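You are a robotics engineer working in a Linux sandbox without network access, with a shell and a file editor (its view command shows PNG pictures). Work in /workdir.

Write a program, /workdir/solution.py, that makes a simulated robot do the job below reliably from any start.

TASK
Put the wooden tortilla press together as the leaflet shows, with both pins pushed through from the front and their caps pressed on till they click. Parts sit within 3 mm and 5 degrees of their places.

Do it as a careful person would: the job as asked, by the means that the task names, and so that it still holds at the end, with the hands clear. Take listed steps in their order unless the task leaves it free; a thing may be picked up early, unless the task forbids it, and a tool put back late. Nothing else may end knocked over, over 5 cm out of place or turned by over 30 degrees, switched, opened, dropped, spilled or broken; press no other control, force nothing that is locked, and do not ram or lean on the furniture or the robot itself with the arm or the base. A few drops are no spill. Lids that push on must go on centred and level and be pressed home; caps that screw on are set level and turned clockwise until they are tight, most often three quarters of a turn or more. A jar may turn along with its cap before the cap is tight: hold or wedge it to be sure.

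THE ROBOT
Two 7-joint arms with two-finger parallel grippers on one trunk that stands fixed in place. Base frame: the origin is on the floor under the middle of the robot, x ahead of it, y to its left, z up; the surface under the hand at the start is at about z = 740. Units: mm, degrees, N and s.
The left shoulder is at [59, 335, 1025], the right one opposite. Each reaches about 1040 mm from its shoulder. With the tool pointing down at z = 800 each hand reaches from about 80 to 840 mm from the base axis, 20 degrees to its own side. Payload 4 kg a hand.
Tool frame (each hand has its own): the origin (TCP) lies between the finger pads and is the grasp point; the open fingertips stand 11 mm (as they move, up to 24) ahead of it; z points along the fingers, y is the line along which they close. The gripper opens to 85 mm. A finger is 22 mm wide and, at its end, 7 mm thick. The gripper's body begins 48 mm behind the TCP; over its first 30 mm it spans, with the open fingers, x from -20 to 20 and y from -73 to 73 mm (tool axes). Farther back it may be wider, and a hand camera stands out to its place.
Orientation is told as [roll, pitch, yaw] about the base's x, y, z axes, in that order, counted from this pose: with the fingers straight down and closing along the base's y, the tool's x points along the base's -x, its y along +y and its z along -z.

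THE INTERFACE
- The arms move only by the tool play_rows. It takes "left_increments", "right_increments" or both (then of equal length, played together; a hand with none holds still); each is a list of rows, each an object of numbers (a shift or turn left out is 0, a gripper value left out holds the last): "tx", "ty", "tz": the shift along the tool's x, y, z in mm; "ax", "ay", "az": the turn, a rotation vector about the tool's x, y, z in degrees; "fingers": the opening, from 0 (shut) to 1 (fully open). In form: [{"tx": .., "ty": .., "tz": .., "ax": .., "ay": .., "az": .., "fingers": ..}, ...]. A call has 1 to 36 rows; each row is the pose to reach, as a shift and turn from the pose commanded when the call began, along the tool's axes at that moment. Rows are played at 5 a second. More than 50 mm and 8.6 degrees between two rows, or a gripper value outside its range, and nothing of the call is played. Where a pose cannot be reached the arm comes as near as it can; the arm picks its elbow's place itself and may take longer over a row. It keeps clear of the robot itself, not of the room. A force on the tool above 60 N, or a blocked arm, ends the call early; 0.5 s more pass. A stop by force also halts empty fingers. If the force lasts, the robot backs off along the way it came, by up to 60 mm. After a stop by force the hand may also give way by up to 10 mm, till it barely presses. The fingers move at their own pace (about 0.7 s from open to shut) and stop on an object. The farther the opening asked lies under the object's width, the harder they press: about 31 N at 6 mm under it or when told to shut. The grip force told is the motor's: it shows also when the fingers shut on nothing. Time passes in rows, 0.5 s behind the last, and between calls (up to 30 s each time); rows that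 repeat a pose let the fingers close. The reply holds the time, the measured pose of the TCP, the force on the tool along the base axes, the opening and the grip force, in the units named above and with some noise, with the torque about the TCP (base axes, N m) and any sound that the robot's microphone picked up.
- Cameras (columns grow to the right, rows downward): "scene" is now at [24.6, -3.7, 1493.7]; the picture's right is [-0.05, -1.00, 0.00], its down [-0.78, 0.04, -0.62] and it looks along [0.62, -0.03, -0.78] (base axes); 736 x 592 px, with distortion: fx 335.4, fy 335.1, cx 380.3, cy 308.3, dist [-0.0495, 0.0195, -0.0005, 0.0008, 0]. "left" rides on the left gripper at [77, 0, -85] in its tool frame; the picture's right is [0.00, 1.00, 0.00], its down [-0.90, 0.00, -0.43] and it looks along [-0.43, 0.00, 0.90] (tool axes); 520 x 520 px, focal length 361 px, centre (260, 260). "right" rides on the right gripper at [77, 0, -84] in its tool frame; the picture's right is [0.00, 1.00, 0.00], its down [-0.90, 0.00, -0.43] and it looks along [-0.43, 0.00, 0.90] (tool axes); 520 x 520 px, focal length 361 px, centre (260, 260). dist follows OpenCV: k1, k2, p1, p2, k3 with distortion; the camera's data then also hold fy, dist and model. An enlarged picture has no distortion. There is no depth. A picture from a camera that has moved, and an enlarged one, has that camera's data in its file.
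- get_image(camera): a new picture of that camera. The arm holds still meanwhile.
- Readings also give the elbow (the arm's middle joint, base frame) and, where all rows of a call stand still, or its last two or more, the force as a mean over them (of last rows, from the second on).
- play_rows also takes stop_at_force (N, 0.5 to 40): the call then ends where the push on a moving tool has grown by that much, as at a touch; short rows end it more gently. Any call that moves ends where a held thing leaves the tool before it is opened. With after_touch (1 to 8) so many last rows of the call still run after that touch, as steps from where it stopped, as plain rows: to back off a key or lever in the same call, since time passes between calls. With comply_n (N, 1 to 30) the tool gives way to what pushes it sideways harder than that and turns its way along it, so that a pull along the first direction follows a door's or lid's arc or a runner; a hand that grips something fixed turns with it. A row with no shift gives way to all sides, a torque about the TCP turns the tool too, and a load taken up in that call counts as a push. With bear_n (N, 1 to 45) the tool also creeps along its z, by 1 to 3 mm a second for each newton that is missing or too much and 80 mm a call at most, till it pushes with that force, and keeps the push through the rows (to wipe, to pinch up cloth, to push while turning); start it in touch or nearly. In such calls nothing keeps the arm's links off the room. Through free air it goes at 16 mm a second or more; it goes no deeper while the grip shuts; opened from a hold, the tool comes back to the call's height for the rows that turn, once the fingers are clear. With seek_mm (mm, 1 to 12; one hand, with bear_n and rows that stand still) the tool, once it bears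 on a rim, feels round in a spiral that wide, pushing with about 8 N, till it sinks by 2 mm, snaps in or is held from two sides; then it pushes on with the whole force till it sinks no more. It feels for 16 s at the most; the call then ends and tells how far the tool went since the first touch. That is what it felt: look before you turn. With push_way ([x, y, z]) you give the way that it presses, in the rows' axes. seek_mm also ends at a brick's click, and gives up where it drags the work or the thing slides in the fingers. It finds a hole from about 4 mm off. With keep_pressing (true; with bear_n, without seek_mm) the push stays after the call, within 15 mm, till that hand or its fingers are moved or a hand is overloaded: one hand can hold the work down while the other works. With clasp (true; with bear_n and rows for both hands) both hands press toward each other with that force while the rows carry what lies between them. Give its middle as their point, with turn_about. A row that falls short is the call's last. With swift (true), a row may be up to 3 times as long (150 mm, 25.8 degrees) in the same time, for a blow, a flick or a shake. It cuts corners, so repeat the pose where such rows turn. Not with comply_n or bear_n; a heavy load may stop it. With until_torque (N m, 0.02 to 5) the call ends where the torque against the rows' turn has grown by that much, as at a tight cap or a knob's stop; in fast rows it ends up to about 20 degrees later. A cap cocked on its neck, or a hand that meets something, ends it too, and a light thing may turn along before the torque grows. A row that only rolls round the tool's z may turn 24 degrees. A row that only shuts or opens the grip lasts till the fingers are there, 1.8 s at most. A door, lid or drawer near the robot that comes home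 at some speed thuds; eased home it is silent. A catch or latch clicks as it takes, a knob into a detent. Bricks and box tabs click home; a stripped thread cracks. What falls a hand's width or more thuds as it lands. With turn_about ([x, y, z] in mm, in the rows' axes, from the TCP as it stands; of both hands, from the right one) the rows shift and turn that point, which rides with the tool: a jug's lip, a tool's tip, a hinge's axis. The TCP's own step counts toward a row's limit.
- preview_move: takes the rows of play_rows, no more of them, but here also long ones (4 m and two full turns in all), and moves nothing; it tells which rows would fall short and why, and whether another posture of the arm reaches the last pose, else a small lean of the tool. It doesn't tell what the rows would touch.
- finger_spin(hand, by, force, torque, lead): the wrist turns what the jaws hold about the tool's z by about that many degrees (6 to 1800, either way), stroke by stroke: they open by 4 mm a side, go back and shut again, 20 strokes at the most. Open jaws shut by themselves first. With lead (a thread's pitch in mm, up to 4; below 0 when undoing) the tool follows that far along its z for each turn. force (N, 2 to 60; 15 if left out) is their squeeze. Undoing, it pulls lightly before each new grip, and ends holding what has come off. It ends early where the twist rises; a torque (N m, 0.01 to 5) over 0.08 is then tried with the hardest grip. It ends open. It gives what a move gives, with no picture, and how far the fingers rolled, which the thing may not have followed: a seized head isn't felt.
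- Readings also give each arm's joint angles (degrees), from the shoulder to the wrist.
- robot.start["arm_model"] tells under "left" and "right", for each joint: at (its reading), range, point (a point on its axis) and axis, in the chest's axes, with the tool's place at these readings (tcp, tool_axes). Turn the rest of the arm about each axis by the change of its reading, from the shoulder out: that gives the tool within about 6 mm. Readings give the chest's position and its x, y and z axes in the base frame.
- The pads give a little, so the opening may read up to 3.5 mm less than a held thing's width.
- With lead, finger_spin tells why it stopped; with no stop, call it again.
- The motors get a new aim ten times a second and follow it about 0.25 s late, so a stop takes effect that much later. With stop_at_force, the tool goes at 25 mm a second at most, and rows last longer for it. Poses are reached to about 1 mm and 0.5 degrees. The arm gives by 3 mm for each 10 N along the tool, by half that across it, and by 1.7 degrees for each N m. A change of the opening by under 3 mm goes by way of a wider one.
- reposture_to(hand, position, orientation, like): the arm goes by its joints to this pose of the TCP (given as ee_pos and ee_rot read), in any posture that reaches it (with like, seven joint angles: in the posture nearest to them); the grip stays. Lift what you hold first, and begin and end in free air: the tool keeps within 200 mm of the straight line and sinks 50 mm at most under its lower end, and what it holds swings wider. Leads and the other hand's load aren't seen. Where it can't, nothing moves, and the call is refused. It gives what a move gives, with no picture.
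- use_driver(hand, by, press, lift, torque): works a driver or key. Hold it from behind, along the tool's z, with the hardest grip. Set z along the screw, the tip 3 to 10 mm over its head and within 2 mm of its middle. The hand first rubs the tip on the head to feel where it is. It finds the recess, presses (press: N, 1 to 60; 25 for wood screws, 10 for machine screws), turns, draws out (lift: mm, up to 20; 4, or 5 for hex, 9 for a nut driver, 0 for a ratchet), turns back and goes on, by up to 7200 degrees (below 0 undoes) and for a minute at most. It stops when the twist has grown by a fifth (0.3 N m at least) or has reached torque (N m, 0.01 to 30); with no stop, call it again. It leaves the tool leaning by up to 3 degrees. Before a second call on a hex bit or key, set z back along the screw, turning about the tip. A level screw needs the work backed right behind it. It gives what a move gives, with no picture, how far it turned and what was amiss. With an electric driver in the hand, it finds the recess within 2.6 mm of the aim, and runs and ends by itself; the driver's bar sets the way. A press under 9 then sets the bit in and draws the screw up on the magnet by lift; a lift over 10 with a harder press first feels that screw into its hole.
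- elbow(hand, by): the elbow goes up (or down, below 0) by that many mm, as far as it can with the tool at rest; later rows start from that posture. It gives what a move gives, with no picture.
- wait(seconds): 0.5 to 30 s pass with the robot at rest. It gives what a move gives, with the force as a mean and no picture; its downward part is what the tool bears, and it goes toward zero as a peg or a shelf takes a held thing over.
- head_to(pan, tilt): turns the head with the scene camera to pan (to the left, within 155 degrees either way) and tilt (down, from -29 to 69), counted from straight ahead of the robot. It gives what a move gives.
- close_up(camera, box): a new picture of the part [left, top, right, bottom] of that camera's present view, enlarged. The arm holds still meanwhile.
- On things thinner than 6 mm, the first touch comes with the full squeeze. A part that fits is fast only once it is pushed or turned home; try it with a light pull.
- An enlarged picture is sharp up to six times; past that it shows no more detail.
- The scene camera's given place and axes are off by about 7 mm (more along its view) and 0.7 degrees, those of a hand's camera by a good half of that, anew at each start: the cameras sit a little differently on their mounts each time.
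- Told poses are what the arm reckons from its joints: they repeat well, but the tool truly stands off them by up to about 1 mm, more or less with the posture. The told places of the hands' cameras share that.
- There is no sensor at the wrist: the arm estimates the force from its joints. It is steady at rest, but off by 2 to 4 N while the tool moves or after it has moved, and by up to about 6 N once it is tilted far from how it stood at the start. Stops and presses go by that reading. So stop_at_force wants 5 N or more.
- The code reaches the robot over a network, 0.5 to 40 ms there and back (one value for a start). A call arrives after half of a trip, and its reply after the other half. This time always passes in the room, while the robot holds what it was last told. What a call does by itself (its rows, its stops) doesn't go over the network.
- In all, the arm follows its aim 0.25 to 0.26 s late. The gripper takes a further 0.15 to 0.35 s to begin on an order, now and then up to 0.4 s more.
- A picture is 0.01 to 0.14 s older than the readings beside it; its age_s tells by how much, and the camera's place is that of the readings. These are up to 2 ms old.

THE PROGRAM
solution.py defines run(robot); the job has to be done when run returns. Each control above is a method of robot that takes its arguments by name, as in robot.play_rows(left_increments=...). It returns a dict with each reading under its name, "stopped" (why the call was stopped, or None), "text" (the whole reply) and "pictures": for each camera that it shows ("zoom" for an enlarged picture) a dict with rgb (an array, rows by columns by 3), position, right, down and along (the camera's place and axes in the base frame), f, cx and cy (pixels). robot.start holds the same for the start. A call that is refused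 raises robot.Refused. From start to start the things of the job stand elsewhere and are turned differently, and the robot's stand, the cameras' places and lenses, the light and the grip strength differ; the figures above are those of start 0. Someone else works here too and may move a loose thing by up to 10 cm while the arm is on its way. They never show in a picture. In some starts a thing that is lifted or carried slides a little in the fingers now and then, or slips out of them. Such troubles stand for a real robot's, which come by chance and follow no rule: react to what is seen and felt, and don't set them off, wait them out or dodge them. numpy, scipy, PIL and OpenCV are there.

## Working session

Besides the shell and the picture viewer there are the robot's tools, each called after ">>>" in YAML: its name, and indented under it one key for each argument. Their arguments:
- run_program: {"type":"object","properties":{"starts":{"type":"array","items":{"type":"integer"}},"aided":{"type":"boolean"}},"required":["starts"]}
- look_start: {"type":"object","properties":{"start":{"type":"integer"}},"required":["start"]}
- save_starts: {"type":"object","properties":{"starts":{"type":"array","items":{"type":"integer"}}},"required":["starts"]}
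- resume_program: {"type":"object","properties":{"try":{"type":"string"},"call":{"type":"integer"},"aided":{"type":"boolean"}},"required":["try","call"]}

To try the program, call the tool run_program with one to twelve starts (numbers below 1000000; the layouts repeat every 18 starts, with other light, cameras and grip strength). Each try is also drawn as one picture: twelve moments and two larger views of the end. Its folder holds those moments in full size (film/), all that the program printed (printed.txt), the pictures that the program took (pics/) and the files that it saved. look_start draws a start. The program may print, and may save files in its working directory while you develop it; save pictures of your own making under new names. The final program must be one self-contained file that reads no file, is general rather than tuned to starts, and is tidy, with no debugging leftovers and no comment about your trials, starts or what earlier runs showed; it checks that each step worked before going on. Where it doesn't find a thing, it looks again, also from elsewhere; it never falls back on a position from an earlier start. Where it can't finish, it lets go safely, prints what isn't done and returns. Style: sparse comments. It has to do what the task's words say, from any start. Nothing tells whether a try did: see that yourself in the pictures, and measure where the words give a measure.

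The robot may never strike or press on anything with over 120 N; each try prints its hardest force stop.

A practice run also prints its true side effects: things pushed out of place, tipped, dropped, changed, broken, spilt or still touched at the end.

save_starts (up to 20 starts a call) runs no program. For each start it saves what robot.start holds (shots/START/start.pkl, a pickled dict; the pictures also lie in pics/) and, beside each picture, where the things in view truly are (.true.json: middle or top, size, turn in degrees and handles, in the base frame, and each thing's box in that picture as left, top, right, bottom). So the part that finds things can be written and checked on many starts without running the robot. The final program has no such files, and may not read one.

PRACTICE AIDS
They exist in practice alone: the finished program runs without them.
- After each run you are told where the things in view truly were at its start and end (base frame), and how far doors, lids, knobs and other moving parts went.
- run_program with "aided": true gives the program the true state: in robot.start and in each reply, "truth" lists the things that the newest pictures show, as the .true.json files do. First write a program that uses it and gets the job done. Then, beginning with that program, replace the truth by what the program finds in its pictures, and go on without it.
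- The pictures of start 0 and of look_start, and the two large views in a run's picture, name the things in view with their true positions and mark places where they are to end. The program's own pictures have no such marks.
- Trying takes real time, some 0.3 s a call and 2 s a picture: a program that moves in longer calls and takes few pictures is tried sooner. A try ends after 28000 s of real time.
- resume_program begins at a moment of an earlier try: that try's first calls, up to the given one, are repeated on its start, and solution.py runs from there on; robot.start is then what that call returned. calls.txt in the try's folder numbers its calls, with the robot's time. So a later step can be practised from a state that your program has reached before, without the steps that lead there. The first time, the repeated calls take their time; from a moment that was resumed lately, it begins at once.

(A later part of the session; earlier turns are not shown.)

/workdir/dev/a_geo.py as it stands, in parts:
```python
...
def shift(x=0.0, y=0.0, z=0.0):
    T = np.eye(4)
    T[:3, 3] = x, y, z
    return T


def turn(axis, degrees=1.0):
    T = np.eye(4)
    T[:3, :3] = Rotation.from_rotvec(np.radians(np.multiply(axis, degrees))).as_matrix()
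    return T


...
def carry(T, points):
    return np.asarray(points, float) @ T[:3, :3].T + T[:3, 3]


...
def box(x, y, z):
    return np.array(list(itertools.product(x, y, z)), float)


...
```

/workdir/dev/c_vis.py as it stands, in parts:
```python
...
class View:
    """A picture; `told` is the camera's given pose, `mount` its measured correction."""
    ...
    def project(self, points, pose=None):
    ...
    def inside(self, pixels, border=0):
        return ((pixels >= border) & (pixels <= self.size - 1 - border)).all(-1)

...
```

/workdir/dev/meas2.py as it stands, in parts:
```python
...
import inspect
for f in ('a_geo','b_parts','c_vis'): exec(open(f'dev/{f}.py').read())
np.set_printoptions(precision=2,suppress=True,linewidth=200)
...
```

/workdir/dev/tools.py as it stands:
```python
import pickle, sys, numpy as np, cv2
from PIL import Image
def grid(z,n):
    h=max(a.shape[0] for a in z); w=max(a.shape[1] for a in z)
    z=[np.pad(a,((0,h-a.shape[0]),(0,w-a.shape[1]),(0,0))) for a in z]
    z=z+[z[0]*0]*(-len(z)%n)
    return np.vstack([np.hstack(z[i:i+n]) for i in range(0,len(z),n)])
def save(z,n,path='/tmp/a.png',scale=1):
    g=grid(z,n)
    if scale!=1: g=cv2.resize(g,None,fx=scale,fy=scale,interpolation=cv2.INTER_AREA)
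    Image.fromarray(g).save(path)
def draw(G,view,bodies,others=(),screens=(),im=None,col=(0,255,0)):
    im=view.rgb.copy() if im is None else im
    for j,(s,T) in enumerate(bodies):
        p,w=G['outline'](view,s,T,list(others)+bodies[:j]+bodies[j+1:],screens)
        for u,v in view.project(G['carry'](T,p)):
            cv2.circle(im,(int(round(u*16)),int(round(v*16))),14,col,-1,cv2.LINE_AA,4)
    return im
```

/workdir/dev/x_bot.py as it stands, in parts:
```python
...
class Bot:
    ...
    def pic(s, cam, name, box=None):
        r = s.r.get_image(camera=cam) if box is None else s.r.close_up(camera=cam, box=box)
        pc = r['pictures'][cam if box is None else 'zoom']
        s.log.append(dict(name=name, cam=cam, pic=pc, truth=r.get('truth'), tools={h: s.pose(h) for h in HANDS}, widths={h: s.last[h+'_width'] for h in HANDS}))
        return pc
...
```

```bash
cd /workdir; tail -n +14 runs/009_start21/printed.txt | cut -c1-220 | head -36
```

```text
jump left [  9.9  10.1 -90.7  35.   63.9 -34.4  30. ] dq 1.2 miss [0.7 0.3] dt 4.7 []
  cmd -8 is -8.1 F [-0.5, -0.1, -0.6] [0.1, -0.12, 0.06] w 0.0 []
  cmd -4 is -3.8 F [-1.3, 0.9, 1.6] [-0.09, -0.02, -0.11] w 0.0 []
  cmd -2 is -2.6 F [-0.3, -0.2, -0.4] [0.1, 0.07, -0.1] w 0.0 []
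  cmd -1 is -1.1 F [-0.3, 0.2, 0.5] [-0.08, 0.02, -0.04] w 0.0 []
  cmd 0 is -0.0 F [-0.4, -1.5, 0.7] [0.18, 0.03, 0.04] w 0.0 []
jump right [ 35.2  43.6 -43.  -59.3  35.2  26.7 -75.7] dq 2.0 miss [0.7 0.2] dt 4.5 []
  cmd -18 is -18.0 F [1.5, 0.7, -0.6] [-0.19, 0.19, 0.19] w 21.8 []
        left [1.0, 0.2, -0.1] -0.0
  cmd -15 is -14.9 F [2.1, 0.6, -0.7] [-0.19, 0.47, 0.14] w 21.8 []
        left [1.3, -0.1, -0.1] -0.0
  cmd -12 is -12.1 F [2.1, 1.2, -0.1] [-0.35, 0.41, 0.08] w 21.8 []
        left [1.4, 0.0, -0.2] -0.0
  cmd -9 is -9.7 F [1.6, 1.8, -0.6] [-0.35, 0.28, 0.1] w 21.8 []
        left [1.4, -0.1, -0.5] -0.0
  cmd -6 is -6.3 F [0.9, 1.2, -1.0] [-0.17, 0.16, 0.18] w 21.8 []
        left [1.2, 0.2, 0.3] -0.0
  cmd -4 is -4.4 F [0.0, 0.7, 0.1] [-0.16, 0.22, 0.0] w 21.8 []
        left [0.8, 0.2, 0.0] -0.0
  cmd -2 is -2.3 F [0.6, 0.4, -0.1] [-0.18, 0.01, 0.1] w 21.8 []
        left [0.5, -0.1, 1.3] -0.2
  cmd 0 is -1.0 F [2.5, 0.6, -0.1] [-0.24, 0.08, 0.16] w 21.8 []
        left [-0.9, -0.2, 1.8] -0.6
  cmd 2 is 0.1 F [5.2, 1.5, -1.6] [-0.11, -0.07, 0.01] w 21.8 ['heard: snap']
        left [-3.7, -1.2, 2.6] -0.8
  cmd 4 is 0.4 F [7.4, 1.6, -0.9] [-0.15, -0.07, 0.15] w 21.8 []
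        left [-4.1, -1.1, 1.2] -1.4
  cmd 6 is 1.4 F [8.7, 1.9, -1.1] [-0.18, 0.01, 0.19] w 21.8 []
        left [-4.1, -1.3, 0.6] -2.2
  cmd 8 is 2.6 F [10.0, 2.5, -0.8] [-0.02, -0.05, 0.03] w 21.8 []
        left [-6.8, -1.7, 2.3] -3.4
  cmd 10 is 3.0 F [11.3, 2.4, -0.7] [-0.07, 0.0, 0.08] w 21.8 []
        left [-7.4, -1.1, 1.7] -3.7
  cmd 12 is 4.4 F [12.8, 3.3, -0.8] [-0.1, 0.0, 0.05] w 21.8 []
        left [-7.2, -0.9, 2.0] -4.7
  cmd 14 is 5.3 F [14.5, 2.5, -0.9] [-0.05, 0.11, 0.1] w 21.8 []
```

```bash
cd /workdir; grep '^jump' runs/006_start3/printed.txt | sed -n 2,4p | cut -c1-400; cat > dev/col.py <<'EOF'
import sys,json; sys.path.insert(0,'dev')
from tools import *
for f in ('a_geo','b_parts','c_vis'): exec(open(f'dev/{f}.py').read())
np.set_printoptions(precision=2,suppress=True,linewidth=200)
import matplotlib; matplotlib.use('Agg'); import matplotlib.pyplot as plt
fig,ax=plt.subplots(1,2,figsize=(15,7))
for s in range(18):
    d=pickle.load(open(f'shots/{s}/start.pkl','rb'))
    for cam in ('scene','left','right'):
        v=View(d['pictures'][cam],cam); T=json.load(open(f'shots/{s}/pics/000_{cam}.true.json'))['things']
        L=np.log(cv2.GaussianBlur(v.rgb.astype(np.float32),(0,0),.8)+4)
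        f=np.dstack([L[...,0]-L[...,1],L[...,1]-L[...,2],L.mean(2)])
        g=np.stack(np.meshgrid(np.arange(350,800,10.),np.arange(-400,400,10.),[740.]),-1).reshape(-1,3)
        p=v.project(g); p=p[v.inside(p)].astype(int); t=f[p[:,1],p[:,0]]; b=t[:,0]+t[:,1]; t=t[b<np.percentile(b,40)]; ref=np.median(t,0)
        if cam=='scene': print(s,ref,end=' | ')
        def add(P,c,n=5):
            p=v.project(np.array(P,float)); p=p[v.inside(p)].round().astype(int)
            x=f[p[:,1],p[:,0]]-ref; ax[0].scatter(x[:,0],x[:,1],s=n,c=c); ax[1].scatter(x[:,0]+x[:,1],x[:,2],s=n,c=c)
        for t in T:
            M=shift(*t['centre'])@turn(Z,t['yaw']); n=t['name'].split()[-1]
            if n=='base': add(carry(M,box((-60,0,60),(-40,40),(15,))),'orange')
            if n=='post': add(carry(M,box((0,),(0,),(-20,0,20,35))),'k')
            if n=='lid': add(carry(M,box((0,25,50),(0,),(26,))),'brown')
            if n=='rest': add(carry(M,box((0,50),(-35,35),(0,))),'y')
            if n=='cap': add(carry(M,[[0,0,0]]),'r')
            if n=='leaflet': add(carry(M,box((-190,-100,0,100,190),(-95,),(-120,))),'c')
        add(g[::150],'b',2)
for a in ax: a.grid()
plt.tight_layout(); plt.savefig('/tmp/a.png',dpi=80)
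EOF
python3 dev/col.py
```

```text
jump left [  2.8  11.5  40.  -21.  -19.9   2.3 -44.4] dq 1.2 miss [0.6 0.3] dt 2.9 []
jump left [ 19.2 -13.6 -22.6  28.2  11.9 -11.9 -60.5] dq 2.6 miss [11.7  0.9] dt 3.6 ['heard: thud', 'stopped (left hand): the held thing left the tool; the commanded pose is now the measured one']
jump left [ -5.9 -20.5  24.6  28.9 -11.7 -11.7 -29.4] dq 1.8 miss [0.3 0.2] dt 2.2 []Traceback (most recent call last):
  File "/workdir/dev/col.py", line 5, in <module>
    import matplotlib; matplotlib.use('Agg'); import matplotlib.pyplot as plt
    ^^^^^^^^^^^^^^^^^
ModuleNotFoundError: No module named 'matplotlib'
```

View /tmp/a.png

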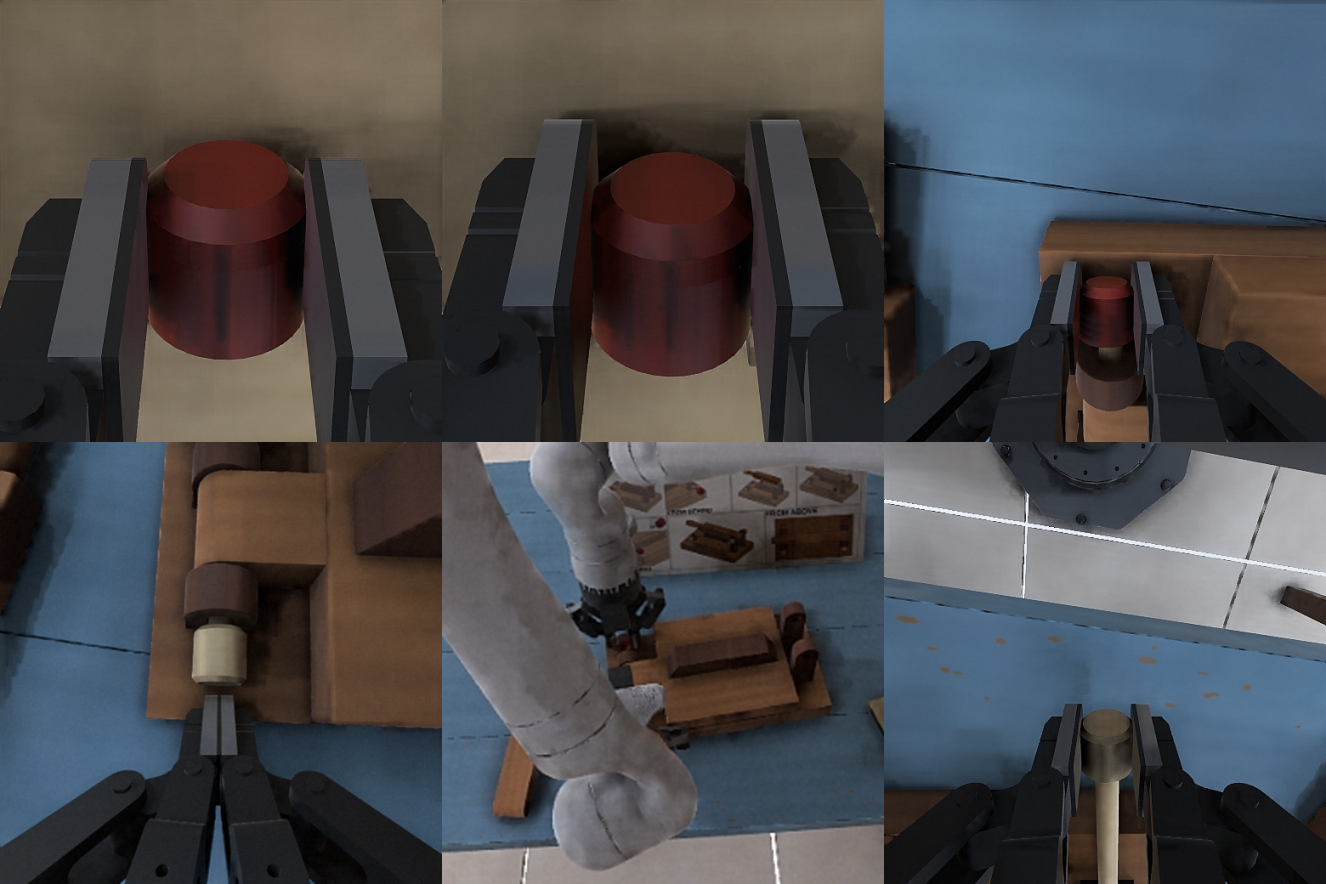

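```bash
cd /workdir; ls; ls dev runs shots | head -80; wc -l dev/*.py; cat dev/a_geo.py
```

```text
dev
pics
runs
shots
solution.py
start0
dev:
a_geo.py
b_parts.py
c_vis.py
col.py
d_kin.py
lib0.py
meas1.py
meas2.py
meas3.py
t_kin.py
tools.py
x_bot.py
x_exp.py
xb.sh

runs:
002_start0
003_start3
004_start3
005_start3
006_start3
007_start21
008_start21
009_start21

shots:
0
1
10
11
12
13
14
15
16
17
2
3
4
5
6
7
8
9
  150 dev/a_geo.py
   23 dev/b_parts.py
  175 dev/c_vis.py
   29 dev/col.py
  100 dev/d_kin.py
   57 dev/lib0.py
   25 dev/meas1.py
   63 dev/meas2.py
   28 dev/meas3.py
   22 dev/t_kin.py
   18 dev/tools.py
   54 dev/x_bot.py
   21 dev/x_exp.py
  765 total
"""Assembles the wooden tortilla press: blocks, posts, lid, pin, cap, lever, pin, cap."""
import itertools

import cv2
import numpy as np
from scipy.spatial import ConvexHull
from scipy.spatial.transform import Rotation

HANDS = ("left", "right")
X, Y, Z = np.eye(3)


# ---------------------------------------------------------------- rigid motions

def shift(x=0.0, y=0.0, z=0.0):
    T = np.eye(4)
    T[:3, 3] = x, y, z
    return T


def turn(axis, degrees=1.0):
    T = np.eye(4)
    T[:3, :3] = Rotation.from_rotvec(np.radians(np.multiply(axis, degrees))).as_matrix()
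    return T


def nudge(v):
    return shift(*v[:3]) @ turn(v[3:])


def inv(T):
    out = np.eye(4)
    out[:3, :3] = T[:3, :3].T
    out[:3, 3] = -T[:3, :3].T @ T[:3, 3]
    return out


def carry(T, points):
    return np.asarray(points, float) @ T[:3, :3].T + T[:3, 3]


def step_between(A, B):
    """Shift (mm) and rotation vector (degrees) from A to B, in A's axes."""
    D = inv(A) @ B
    return np.r_[D[:3, 3], np.degrees(Rotation.from_matrix(D[:3, :3]).as_rotvec())]


def apart(A, B):
    v = step_between(A, B)
    return np.linalg.norm(v[:3]), np.linalg.norm(v[3:])


def heading(v):
    return np.degrees(np.arctan2(v[1], v[0]))


def unit(v):
    return v / np.maximum(np.linalg.norm(v, axis=-1, keepdims=True), 1e-12)


DOWN = turn(Y, 180)


# ---------------------------------------------------------------- shapes

class Solid:
    """A convex body with its faces and edges."""

    def __init__(self, points):
        self.points = np.asarray(points, float)
        hull = ConvexHull(self.points)
        self.planes = hull.equations[np.unique(hull.equations.round(4), axis=0, return_index=True)[1]]
        ends, normals = [], []
        for a, (corners, around) in enumerate(zip(hull.simplices, hull.neighbors)):
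            for k, b in enumerate(around):
                na, nb = hull.equations[a, :3], hull.equations[b, :3]
                if a < b and na @ nb < 0.9999:
                    ends.append(self.points[np.delete(corners, k)])
                    normals.append((na, nb))
        self.ends, self.normals = np.array(ends), np.array(normals)
        self.sharp = (self.normals[:, 0] * self.normals[:, 1]).sum(1) < 0.5
        self.middle = (self.points.min(0) + self.points.max(0)) / 2
        self.radius = np.linalg.norm(self.points - self.middle, axis=1).max()

    def gap(self, points):
        return (points @ self.planes[:, :3].T + self.planes[:, 3]).max(-1)

    def hides(self, points, eye, margin):
        start = points @ self.planes[:, :3].T + self.planes[:, 3] - margin
        rate = (eye - points) @ self.planes[:, :3].T
        t = -start / np.where(np.abs(rate) < 1e-9, 1e-9, rate)
        enter = np.where(rate < 0, t, 0).max(1)
        leave = np.where(rate >= 0, t, 1).min(1)
        return np.maximum(enter, 0) < leave


def along(ends, spacing):
    """Evenly spread points on segments, and the segment of each."""
    span = ends[:, 1] - ends[:, 0]
    count = np.maximum(1, np.round(np.linalg.norm(span, axis=1) / spacing)).astype(int)
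    which = np.repeat(np.arange(len(ends)), count)
    t = (np.arange(len(which)) - np.repeat(np.cumsum(count) - count, count) + 0.5) / count[which]
    return ends[which, 0] + span[which] * t[:, None], which


class Shape:
    """A union of convex bodies; rims are outlines of holes, each with its face's normal."""

    def __init__(self, solids, rims=()):
        self.solids = [s if isinstance(s, Solid) else Solid(s) for s in solids]
        self.corners = np.vstack([s.points for s in self.solids])
        ends = [s.ends for s in self.solids]
        normals = [s.normals for s in self.solids]
        sharp = [s.sharp for s in self.solids]
        for loop, normal in rims:
            ends.append(np.stack([loop, np.roll(loop, 1, 0)], 1))
            normals.append(np.tile(normal, (len(loop), 2, 1)))
            sharp.append(np.ones(len(loop), bool))
        self.ends, self.normals, self.sharp = np.vstack(ends), np.vstack(normals), np.hstack(sharp)
        self.middle = (self.corners.min(0) + self.corners.max(0)) / 2
        self.radius = np.linalg.norm(self.corners - self.middle, axis=1).max()
        wire = np.vstack([self.corners, along(np.vstack([s.ends for s in self.solids]), 4.0)[0]])
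        self.wire = wire[np.unique((wire / 2.5).round(), axis=0, return_index=True)[1]]

    def gap(self, points):
        return np.min([s.gap(points) for s in self.solids], 0)


def box(x, y, z):
    return np.array(list(itertools.product(x, y, z)), float)


def circle(radius, start=0, stop=360, count=24):
    a = np.radians(np.linspace(start, stop, count, endpoint=stop - start < 360))
    return radius * np.c_[np.cos(a), np.sin(a)]


def slab(profile, *sides):
    """An (x, z) profile at each of these y."""
    return np.array([(x, y, z) for x, z in profile for y in sides], float)


def lathe(profile):
    """An (x, radius) profile spun about x."""
    return np.array([(x, y, z) for x, r in profile for y, z in circle(r)], float)


def bore(half, radius):
    return [(slab(circle(radius), side * half), side * Y) for side in (-1, 1)]
```

```bash
cd /workdir; cat dev/b_parts.py; cat dev/c_vis.py
```

```text
# The parts, in mm. Bored parts have their origin in the bore, which runs along y.
MORTISE_X, MORTISE_Y = 114.0, 30.0
def make_base(mx=114.0, my=30.0, hx=15.5, hy=9.5):
    rims = [(np.array([(sx * mx + a * hx, sy * my + b * hy, 0) for a, b in ((1, 1), (1, -1), (-1, -1), (-1, 1))]), Z)
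            for sx in (-1, 1) for sy in (-1, 1)]
    return Shape([box((-145, 145), (-80, 80), (-30, 0))], rims)
def make_block(foot=34.0, r=15.0, half=9.0, hole=5.75, ch=2.0):
    body = slab([*circle(r, 0, 180, 13), (-r, ch - foot), (r, ch - foot)], -half, half)
    return Shape([np.vstack([body, box((ch - r, r - ch), (ch - half, half - ch), (-foot,))])], bore(half, hole))
def make_lid(x0=40.0, x1=212.0, top=12.0, r=12.0, tw=20.0, a=50.0, b=62.0, c=190.0, d=200.0, rw=18.0, rt=41.0, hole=5.75):
    return Shape([box((x0, x1), (-80, 80), (-12, top)),
                  slab([*circle(r, 90, 270, 13), (x0, -r), (x0, r)], -tw, tw),
                  slab([(a, top), (b, rt), (c, rt), (d, top)], -rw, rw)], bore(tw, hole))
def make_lever(x1=185.0, r=13.0, w=20.0, r0=10.0, r1=12.0, r2=9.0, hole=5.75):
    return Shape([slab([*circle(r, 90, 270, 13), (x1, -r), (x1, r)], -w, w),
                  lathe([(x1, r0), (250, r1), (266, r1 - 0.5), (272, r2)])], bore(w, hole))
def make_pin(head=22.0, r=11.0, ch=1.5, rs=5.0, L=92.0, tl=4.0, tr=2.5):
    return Shape([lathe([(-head, r - ch), (ch - head, r), (-ch, r), (0, r - ch)]), lathe([(0, rs), (L - tl, rs), (L, tr)])])
def make_cap(L=21.0, r=11.0, ch=3.0, cr=3.0, hole=6.5):
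    return Shape([lathe([(0, r), (L - ch, r), (L, r - cr)])], [(lathe([(0, hole)]), -X)])
def make_rest(hx=62.5, hy=110.0, t=5.0):
    return Shape([box((-hx, hx), (-hy, hy), (0, t))])

# ---------------------------------------------------------------- fitting shapes to pictures

class View:
    """A picture; `told` is the camera's given pose, `mount` its measured correction."""

    def __init__(self, picture, camera, mount=None, tool=None, width=None):
        axes = np.array([picture[k] for k in ("right", "down", "along")], float).T
        self.told = np.eye(4)
        self.told[:3, :3] = Rotation.from_matrix(axes).as_matrix()
        self.told[:3, 3] = picture["position"]
        self.camera, self.tool, self.width = camera, tool, width
        self.pose = self.told if mount is None else self.told @ mount
        self.focal = np.array([picture["f"], picture.get("fy") or picture["f"]], float)
        self.centre = np.array([picture["cx"], picture["cy"]], float) - 0.5
        self.dist = picture.get("dist")
        self.rgb = np.asarray(picture["rgb"])[..., :3]
        self.size = np.array(self.rgb.shape[1::-1])
        self._tones = None

    def tones(self):
        """Brightness and two colour ratios, all logarithmic; shadows hardly show in the ratios."""
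        if self._tones is None:
            r, g, b = cv2.split(np.log(cv2.GaussianBlur(self.rgb.astype(np.float32), (0, 0), 0.7) + 12))
            self._tones = cv2.merge([0.2 * (r + g + b), r - b, 1.5 * (r - g)])
        return self._tones

    def project(self, points, pose=None):
        pose = self.pose if pose is None else pose
        p = (points - pose[:3, 3]) @ pose[:3, :3]
        uv = p[..., :2] / np.maximum(p[..., 2:], 5.0)
        if self.dist is not None:
            r2 = np.minimum((uv * uv).sum(-1, keepdims=True), 2.5)
            uv = uv * (1 + self.dist[0] * r2 + self.dist[1] * r2 * r2)
        return uv * self.focal + self.centre

    def rays(self, pixels):
        raw = uv = (np.asarray(pixels, float) - self.centre) / self.focal
        if self.dist is not None:
            for _ in range(5):
                r2 = np.minimum((uv * uv).sum(-1, keepdims=True), 2.5)
                uv = raw / (1 + self.dist[0] * r2 + self.dist[1] * r2 * r2)
        return np.concatenate([uv, np.ones_like(uv[..., :1])], -1) @ self.pose[:3, :3].T

    def at_height(self, pixels, z):
        ray, eye = self.rays(pixels), self.pose[:3, 3]
        return eye + ray * ((z - eye[2]) / np.minimum(ray[..., 2:], -1e-3))

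    def inside(self, pixels, border=0):
        return ((pixels >= border) & (pixels <= self.size - 1 - border)).all(-1)

    def pixels_per_mm(self, points):
        return self.focal[0] / np.maximum((points - self.pose[:3, 3]) @ self.pose[:3, 2], 20.0)


def hidden(points, eye, bodies, margin):
    out = np.zeros(len(points), bool)
    for shape, T in bodies:
        p, e = carry(inv(T), points), carry(inv(T), eye)
        way = unit(p - e)
        for solid in shape.solids:
            near = np.linalg.norm(np.cross(solid.middle - e, way), axis=1) < solid.radius + margin + 1
            near &= ~out
            if near.any():
                out[near] = solid.hides(p[near], e, margin)
    return out


def outline(view, shape, T, others=(), screens=()):
    """Points of the shape's visible edges and their directions, in the shape's axes."""
    eye = carry(inv(T), view.pose[:3, 3])
    facing = (shape.normals * unit(eye - shape.ends.mean(1))[:, None]).sum(2)
    rim = (facing.max(1) > 0) & (facing.min(1) <= 0)
    ends = shape.ends[rim | (shape.sharp & (facing.min(1) > 0.12))]
    scale = view.pixels_per_mm(carry(T, shape.middle))
    points, which = along(ends, np.clip(7.0 / scale, shape.radius / 70, 6.0))
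    ways = unit(ends[:, 1] - ends[:, 0])[which]
    world = carry(T, points)
    keep = view.inside(view.project(world), 4) & ((world - view.pose[:3, 3]) @ view.pose[:3, 2] > 15)
    keep &= np.linalg.norm(np.cross(ways, unit(eye - points)), axis=1) > 0.25
    points, ways, world = points[keep], ways[keep], world[keep]
    keep = ~hidden(world, view.pose[:3, 3], [(shape, T), *others], -0.25)
    keep &= ~hidden(world, view.pose[:3, 3], screens, 1.5)
    return points[keep], ways[keep]


def edge_profiles(view, T, points, ways, reach):
    """Strength of the picture's edges across the outline, from -reach to reach pixels."""
    pixels = view.project(carry(T, points))
    tangent = unit(view.project(carry(T, points + 0.1 * ways)) - pixels)
    normal = tangent[:, ::-1] * (1, -1)
    offsets = np.arange(-reach - 2, reach + 3)
    tones = 0
    for side in (-2.4, -1.2, 0, 1.2, 2.4):
        at = ((pixels + side * tangent)[:, None] + offsets[:, None] * normal[:, None]).astype(np.float32)
        tones = tones + cv2.remap(view.tones(), at, None, cv2.INTER_LINEAR, borderMode=cv2.BORDER_REPLICATE) / 5
    return pixels, normal, np.linalg.norm(tones[:, 2:] - tones[:, :-2], axis=2)


def edge_matches(view, T, points, ways, reach_mm):
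    scale = view.pixels_per_mm(carry(T, points))
    reach = np.maximum(reach_mm * scale, 2.0)
    most = int(min(np.ceil(reach.max()), 70))
    pixels, normal, power = edge_profiles(view, T, points, ways, most)
    before, mid, after = power[:, :-2], power[:, 1:-1], power[:, 2:]
    offsets = np.arange(-most, most + 1)
    peak = (mid >= before) & (mid > after) & (np.abs(offsets) <= reach[:, None])
    score = peak * np.minimum(mid, 0.3) * np.exp(-(offsets / reach[:, None]) ** 2)
    n, k = np.arange(len(points)), score.argmax(1)
    a, b, c = before[n, k], mid[n, k], after[n, k]
    offset = offsets[k] + np.clip(0.5 * (a - c) / np.minimum(a - 2 * b + c, -1e-6), -0.5, 0.5)
    weight = np.clip((b - 0.025) / 0.1, 0, 1) * (score[n, k] > 0)
    return pixels + offset[:, None] * normal, normal, weight, scale


class Fit:
    """Moves shapes till their edges lie on those of the pictures.

    `layout(x)` gives, for each view, its camera pose and the (shape, pose) pairs to match;
    `spread` is how far each number of x is expected to lie from zero.
    """

    def __init__(self, views, layout, spread, others=(), screens=lambda view: (), start=None,
                 reaches=(6, 4, 3, 2, 1.4, 1, 0.7, 0.7)):
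        self.views, self.layout, self.others, self.screens = views, layout, list(others), screens
        self.spread = np.asarray(spread, float)
        self.x = np.zeros(len(spread)) if start is None else np.array(start, float)
        self.doubt = self.spread.copy()
        for reach in reaches:
            self.improve(reach)
        self.grade()

    def match(self, reach):
        matches = []
        for i, (view, (pose, bodies)) in enumerate(zip(self.views, self.layout(self.x))):
            view.pose = pose
            for j, (shape, T) in enumerate(bodies):
                points, ways = outline(view, shape, T, self.others + bodies[:j] + bodies[j + 1:], self.screens(view))
                if len(points):
                    matches.append((i, j, points, *edge_matches(view, T, points, ways, reach)))
        return matches

    def misses(self, x, matches):
        scene = self.layout(x)
        return np.hstack([((self.views[i].project(carry(scene[i][1][j][1], points), scene[i][0]) - found)
                           * normal).sum(1) / scale for i, j, points, found, normal, _, scale in matches])

    def improve(self, reach):
        matches = self.match(reach)
        if not matches:
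            return
        sure = np.hstack([m[5] for m in matches])
        pixel = 1 / np.hstack([m[6] for m in matches])
        miss = self.misses(self.x, matches)
        slope = np.stack([self.misses(self.x + 0.01 * e, matches) - miss for e in np.eye(len(self.x))], 1) * 100
        step = np.zeros(len(self.x))
        for soft in (0.6, 0.4, 0.3, 0.25):
            weight = sure / (1 + ((miss + slope @ step) / np.maximum(soft * reach, 0.5 * pixel)) ** 2) ** 2
            weight /= 1 + 4 * pixel ** 2
            normal = slope.T @ (slope * weight[:, None]) + np.diag(self.spread ** -2)
            step = -np.linalg.solve(normal, slope.T @ (weight * miss) + self.x / self.spread ** 2)
        self.x = self.x + step
        self.doubt = np.sqrt(np.diag(np.linalg.inv(normal)))

    def grade(self):
        """Per body, the number of its outline points and the share of them that lie on an edge."""
        matches = self.match(1.2)
        self.count, self.share = np.zeros(12), np.zeros(12)
        for m in matches:
            on = np.abs(self.misses(self.x, [m])) < np.maximum(0.5, 1.0 / m[6])
            self.count[m[1]] += len(on)
            self.share[m[1]] += (on * np.minimum(1, 2 * m[5])).sum()
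        self.quality = self.share.sum() / max(self.count.sum(), 25)
        self.share /= np.maximum(self.count, 1)
```

```bash
cd /workdir; cat dev/d_kin.py; cat dev/x_bot.py dev/x_exp.py dev/tools.py dev/xb.sh
```

```text
# ---------------------------------------------------------------- arm postures

def spin(axes, angles):
    """Rotation matrices for arrays of unit axes and angles in radians."""
    return Rotation.from_rotvec(axes * angles[:, None]).as_matrix()


class Arm:
    """Kinematics of one arm: a shoulder, an elbow and a wrist of three joints."""

    def __init__(self, model, chest, side):
        self.side = side
        self.at = np.array(model["at"], float)
        self.range = np.array(model["range"], float)
        self.points = carry(chest, model["point"])
        self.axes = unit(np.array(model["axis"], float) @ chest[:3, :3].T)
        tool = shift(*model["tcp"])
        tool[:3, :3] = Rotation.from_matrix(np.array(model["tool_axes"], float).T).as_matrix()
        self.tool = chest @ tool
        (straight,), (points,), (axes,) = self.forward(np.zeros((1, 7)))
        self.signs = np.sign([axes[i, 1 if i % 2 else 2] for i in range(7)])
        self.straight = straight[:3, :3]
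        self.shoulder = points[1]
        self.upper, self.fore = points[3, 2] - points[1, 2], points[5, 2] - points[3, 2]
        self.hand = straight[2, 3] - points[5, 2]

    def forward(self, q):
        """Tool poses, joint points and joint axes for rows of joint angles."""
        R, p = np.tile(np.eye(3), (len(q), 1, 1)), np.zeros((len(q), 3))
        points, axes = np.zeros((2, len(q), 7, 3))
        for i in range(7):
            points[:, i], axes[:, i] = R @ self.points[i] + p, R @ self.axes[i]
            R = R @ spin(self.axes[i], np.radians(q[:, i] - self.at[i]))
            p = points[:, i] - R @ self.points[i]
        T = np.tile(np.eye(4), (len(q), 1, 1))
        T[:, :3, :3], T[:, :3, 3] = R @ self.tool[:3, :3], R @ self.tool[:3, 3] + p
        return T, points, axes

    def settle(self, q, goal, rounds=3):
        """The nearest postures that reach the goal, and how far each misses it."""
        for left in range(rounds, -1, -1):
            T, points, axes = self.forward(q)
            twist = Rotation.from_matrix(goal[:3, :3] @ T[:, :3, :3].transpose(0, 2, 1)).as_rotvec()
            miss = np.c_[goal[:3, 3] - T[:, :3, 3], 300 * twist]
            if not left:
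                return q, np.linalg.norm(miss, axis=1)
            J = np.concatenate([np.cross(axes, T[:, None, :3, 3] - points), 300 * axes], 2)
            gain = np.linalg.solve(J.transpose(0, 2, 1) @ J + 100 * np.eye(6), miss[..., None])
            q = q + np.degrees(J @ gain)[..., 0]

    def follow(self, q, poses):
        """Postures along a chain of poses, or None where a joint comes to its end."""
        chain = []
        for T in poses:
            (q,), (miss,) = self.settle(q[None], T, 2)
            if miss > 4 or self.room(q).min() < 2:
                return None
            chain.append(q)
        return np.array(chain)

    def room(self, q):
        return np.minimum(q - self.range[:, 0], self.range[:, 1] - q)

    def postures(self, goal):
        """Postures that about reach the goal, with the elbow at various places."""
        wrist = goal[:3, 3] - self.hand * goal[:3, 2]
        span = np.linalg.norm(wrist - self.shoulder)
        if not abs(self.upper - self.fore) + 20 < span < self.upper + self.fore - 2:
            return np.zeros((0, 7))
        way = (wrist - self.shoulder) / span
        out = (span ** 2 + self.upper ** 2 - self.fore ** 2) / (2 * span)
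        up = unit(Z - way * way[2])
        swing = np.radians(np.arange(-96, 97, 12.0))[:, None]
        elbow = out * way + np.sqrt(self.upper ** 2 - out ** 2) * (np.cos(swing) * up + np.sin(swing) * np.cross(way, up))
        a, R = np.zeros((len(swing), 7)), np.eye(3)[None]
        for i, link in ((0, elbow), (2, span * way - elbow), (4, goal[None, :3, 2])):
            v = (R.transpose(0, 2, 1) @ unit(link)[..., None])[..., 0]
            a[:, i], a[:, i + 1] = np.arctan2(v[:, 1], v[:, 0]), np.arccos(np.clip(v[:, 2], -1, 1))
            R = R @ spin(Z, a[:, i]) @ spin(Y, a[:, i + 1])
        rest = R.transpose(0, 2, 1) @ goal[:3, :3] @ self.straight.T
        a[:, 6] = np.arctan2(rest[:, 1, 0], rest[:, 0, 0])
        for i in (0, 2, 4):
            flipped = a.copy()
            flipped[:, [i, i + 2]] += np.pi
            flipped[:, i + 1] *= -1
            a = np.vstack([a, flipped])
        q = (np.degrees(a) * self.signs + 180) % 360 - 180
        return q[self.room(q).min(1) > 3]

    def strain(self, q):
        """How awkward postures are: joints near their ends, singular, or an elbow low or inward."""
        elbow = self.forward(q)[1][:, 3]
        cost = (np.clip(1 - self.room(q) / (30, 25, 30, 14, 30, 16, 30), 0, 1) ** 2).sum(1) * 3
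        cost += 2 * np.clip(1 - np.abs(q[:, 5]) / 30, 0, 1) ** 2 + 2 * np.clip(1 - q[:, 3] / 30, 0, 1) ** 2
        cost += (np.maximum(0, 1330 - elbow[:, 2]) / 250) ** 2
        cost += (np.maximum(0, 300 - self.side * elbow[:, 1]) / 150) ** 2
        cost += (np.maximum(0, self.side * elbow[:, 1] - 560) / 200) ** 2
        return cost + 0.6 * (q[:, 1] < 0) + 0.6 * (q[:, 5] < 0) + 0.3 * (np.abs(q[:, [2, 4]]) / 120).sum(1)


import pickle
np.set_printoptions(precision=1, suppress=True, linewidth=200)
CAMERA = shift(77, 0, -85)
CAMERA[:3, :3] = Rotation.from_matrix(np.array([[0, 1, 0], [-0.903, 0, -0.43], [-0.43, 0, 0.903]]).T).as_matrix()
def rpy_of(T): return [float(a) for a in Rotation.from_matrix(T[:3, :3] @ DOWN[:3, :3].T).as_euler('xyz', degrees=True)]
class Bot:
    def __init__(s, robot):
        s.r = robot; s.last = dict(robot.start); s.log = []
        model = robot.start.get('arm_model') or ARM_MODEL
        s.arm = {h: Arm(model[h], shift(*robot.start['chest position']), sd) for h, sd in zip(HANDS, (1, -1))}
        s.cmd = {h: s.pose(h) for h in HANDS}
    def pose(s, h):
        T = shift(*s.last[h + '_ee_pos']); T[:3, :3] = Rotation.from_euler('xyz', s.last[h + '_ee_rot'], degrees=True).as_matrix() @ DOWN[:3, :3]
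        return T
    def q(s, h): return np.array(s.last[h + '_joint angles'], float)
    def extra(s): return [l for l in s.last['text'].split('\n') if not l.startswith(('left_', 'right_', 'chest', 'head', 'left joints', 'right joints'))]
    def say(s, h, tag=''): print(tag, np.array(s.last[h+'_ee_pos']), 'F', s.last[h+'_ft_force'], 'w', s.last[h+'_width'], s.last[h+'_finger_force'], s.extra())
    def jump(s, h, T):
        A = s.arm[h]; q = A.postures(T)
        if not len(q): print('no posture', T[:3, 3]); return False
        c = A.strain(q) + np.abs(q - s.q(h)).sum(1) / 500
        q = A.settle(q[[c.argmin()]], T)[0][0]; q0 = s.q(h); t0 = s.last['time']
        try: s.last = s.r.reposture_to(hand=h, position=[float(v) for v in T[:3, 3]], orientation=rpy_of(T), like=[float(v) for v in q])
        except s.r.Refused as e: print('refused', e, q0, q); return False
        s.cmd[h] = T
        print('jump', h, q - q0, 'dq', np.abs(s.q(h) - q).max().round(1), 'miss', np.array(apart(T, s.pose(h))), 'dt', round(s.last['time'] - t0, 1), s.extra()[1:])
        return True
    def go(s, h, T, f=None, step=30, ang=7.5, hold=1, **kw):
        v = step_between(s.cmd[h], T)
        n = max(1, int(np.ceil(max(np.linalg.norm(v[:3]) / step, np.linalg.norm(v[3:]) / ang))))
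        rows = [dict(zip(('tx', 'ty', 'tz', 'ax', 'ay', 'az'), map(float, v * i / n)), **({} if f is None else {'fingers': f})) for i in list(range(1, n + 1)) + [n] * hold]
        s.last = s.r.play_rows(**{h + '_increments': rows}, **kw)
        s.cmd[h] = T
        if s.last['stopped'] or 'out of reach' in s.last['text']:
            s.say(h, 'STOP'); s.cmd[h] = s.pose(h)
        return s.last
    def pic(s, cam, name, box=None):
        r = s.r.get_image(camera=cam) if box is None else s.r.close_up(camera=cam, box=box)
        pc = r['pictures'][cam if box is None else 'zoom']
        s.log.append(dict(name=name, cam=cam, pic=pc, truth=r.get('truth'), tools={h: s.pose(h) for h in HANDS}, widths={h: s.last[h+'_width'] for h in HANDS}))
        return pc
    def save(s): pickle.dump(s.log, open('log.pkl', 'wb'))
    def zoom(s, h, name, P, half):
        if h == 'scene':
            v = View(s.r.start['pictures']['scene'], h); (u, w), = v.project(np.array([P], float)); r = max(62, half * v.pixels_per_mm(np.array(P)))
            return s.pic(h, name, [int(u - r), int(w - r * .8), int(u + r), int(w + r * .8)])
        c = carry(inv(s.pose(h) @ CAMERA), P)
        r = min(260, max(44, 361.1 * half / c[2])); u, v = np.clip(260 + 361.1 * c[:2] / c[2], r, 520 - r)
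        return s.pic(h, name, [int(u - r), int(v - r), int(u - r) + int(2 * r), int(v - r) + int(2 * r)])
    def view(s, h, name, P, dist, yaw, tilt, half):
        T = shift(*P) @ turn(Z, yaw) @ turn(Y, 25.46 - tilt) @ DOWN
        T = shift(*(-(T @ CAMERA)[:3, 2] * dist - T[:3, :3] @ CAMERA[:3, 3])) @ T
        if s.jump(h, T): return s.zoom(h, name, P, half)
def up(T, z): return shift(0, 0, z) @ T
B = shift(449.4, -22.9, 770) @ turn(Z, -81.1)
def truth(b, name):
    r = b.r.get_image(camera='scene')
    print('   truth', [(t['name'].split()[-1], t['centre'], t['yaw'], t['tilt']) for t in r['truth'] if t['name'].split()[-1] in name])
def best(b, h, P, Q, Gs, alts=(np.eye(4),)):
    def c(T):
        q = b.arm[h].postures(T); return b.arm[h].strain(q).min() if len(q) else 99
    return min(((G, Q @ S) for G in Gs for S in alts), key=lambda a: c(P @ a[0]) + c(a[1] @ a[0]) + apart(P, a[1])[1] / 200)
def pick(b, h, T, w):
    b.jump(h, up(T, 160)); b.go(h, up(T, 160), f=(w + 18) / 85, hold=3); b.go(h, up(T, 20)); b.go(h, T, step=5, stop_at_force=10)
    b.go(h, b.cmd[h], f=0, hold=5); b.say(h, 'grip'); b.go(h, up(T, 160)); b.say(h, 'lift')
def press(b, h, T0, way, dists):
    for d in dists:
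        b.go(h, shift(*(way * d)) @ T0, step=2, hold=3, stop_at_force=35)
        print('  cmd', d, 'is', round((b.pose(h)[:3, 3] - T0[:3, 3]) @ way, 1), 'F', b.last[h + '_ft_force'], b.last[h+'_wrist_torque'], 'w', b.last[h + '_width'], [e for e in b.extra()[1:] if 'mean' not in e])
        if b.last['stopped']: break
def release(b, h, w):
    b.go(h, b.pose(h), f=(w + 12) / 85, hold=4); b.go(h, up(b.pose(h), 30), step=10); b.go(h, up(b.pose(h), 130))
FL = (np.eye(4), turn(Z, 180))
ARM_MODEL = {'left': {'at': [-6.75, 30.56, -40.01, 83.33, 19.93, 73.34, 144.97], 'range': [[-175.0, 175.0], [-126.0, 126.0], [-175.0, 175.0], [2.0, 145.0], [-175.0, 175.0], [-117.0, 117.0], [-175.0, 175.0]], 'point': [[60.0, 330.0, -128.4], [59.4, 335.3, 0.0], [164.8, 354.2, 181.2], [268.1, 361.6, 364.4], [428.6, 241.6, 306.7], [511.6, 183.2, 276.4], [511.5, 183.0, 108.9]], 'axis': [[0.0, 0.0, -1.0], [-0.1176, 0.9931, 0.0], [0.5048, 0.0598, 0.8611], [0.4598, 0.8257, -0.3269], [0.7843, -0.5502, -0.2867], [0.5742, 0.8187, -0.0004], [-0.0002, -0.0003, -1.0]], 'slides': [False, False, False, False, False, False, False], 'tcp': [511.5, 182.9, -33.1], 'tool_axes': [[-1.0, 0.0002, 0.0002], [0.0002, 1.0, -0.0003], [-0.0002, -0.0003, -1.0]]}, 'right': {'at': [-29.89, 21.83, -71.62, 87.64, 20.83, 85.44, 137.86], 'range': [[-175.0, 175.0], [-126.0, 126.0], [-175.0, 175.0], [2.0, 145.0], [-175.0, 175.0], [-117.0, 117.0], [-175.0, 175.0]], 'point': [[60.0, -330.0, -128.4], [57.3, -334.7, 0.0], [122.0, -379.2, 195.3], [185.9, -413.6, 392.8], [336.2, -269.7, 378.6], [414.4, -198.8, 370.3], [414.5, -198.8, 202.8]], 'axis': [[0.0, 0.0, 1.0], [0.4984, 0.867, 0.0], [-0.3224, 0.1853, -0.9283], [-0.6065, 0.7124, 0.3529], [-0.7394, -0.6686, 0.0789], [-0.6708, 0.7416, -0.0017], [-0.0016, 0.0009, 1.0]], 'slides': [False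, False, False, False, False, False, False], 'tcp': [414.8, -198.9, 60.8], 'tool_axes': [[-1.0, 0.0002, -0.0016], [0.0002, 1.0, -0.0009], [0.0016, -0.0009, -1.0]]}}
import pickle, sys, numpy as np, cv2
from PIL import Image
def grid(z,n):
    h=max(a.shape[0] for a in z); w=max(a.shape[1] for a in z)
    z=[np.pad(a,((0,h-a.shape[0]),(0,w-a.shape[1]),(0,0))) for a in z]
    z=z+[z[0]*0]*(-len(z)%n)
    return np.vstack([np.hstack(z[i:i+n]) for i in range(0,len(z),n)])
def save(z,n,path='/tmp/a.png',scale=1):
    g=grid(z,n)
    if scale!=1: g=cv2.resize(g,None,fx=scale,fy=scale,interpolation=cv2.INTER_AREA)
    Image.fromarray(g).save(path)
def draw(G,view,bodies,others=(),screens=(),im=None,col=(0,255,0)):
    im=view.rgb.copy() if im is None else im
    for j,(s,T) in enumerate(bodies):
        p,w=G['outline'](view,s,T,list(others)+bodies[:j]+bodies[j+1:],screens)
        for u,v in view.project(G['carry'](T,p)):
            cv2.circle(im,(int(round(u*16)),int(round(v*16))),14,col,-1,cv2.LINE_AA,4)
    return im
#!/bin/bash
cd /workdir; cat dev/a_geo.py dev/b_parts.py dev/c_vis.py dev/d_kin.py dev/x_bot.py - > solution.py
```

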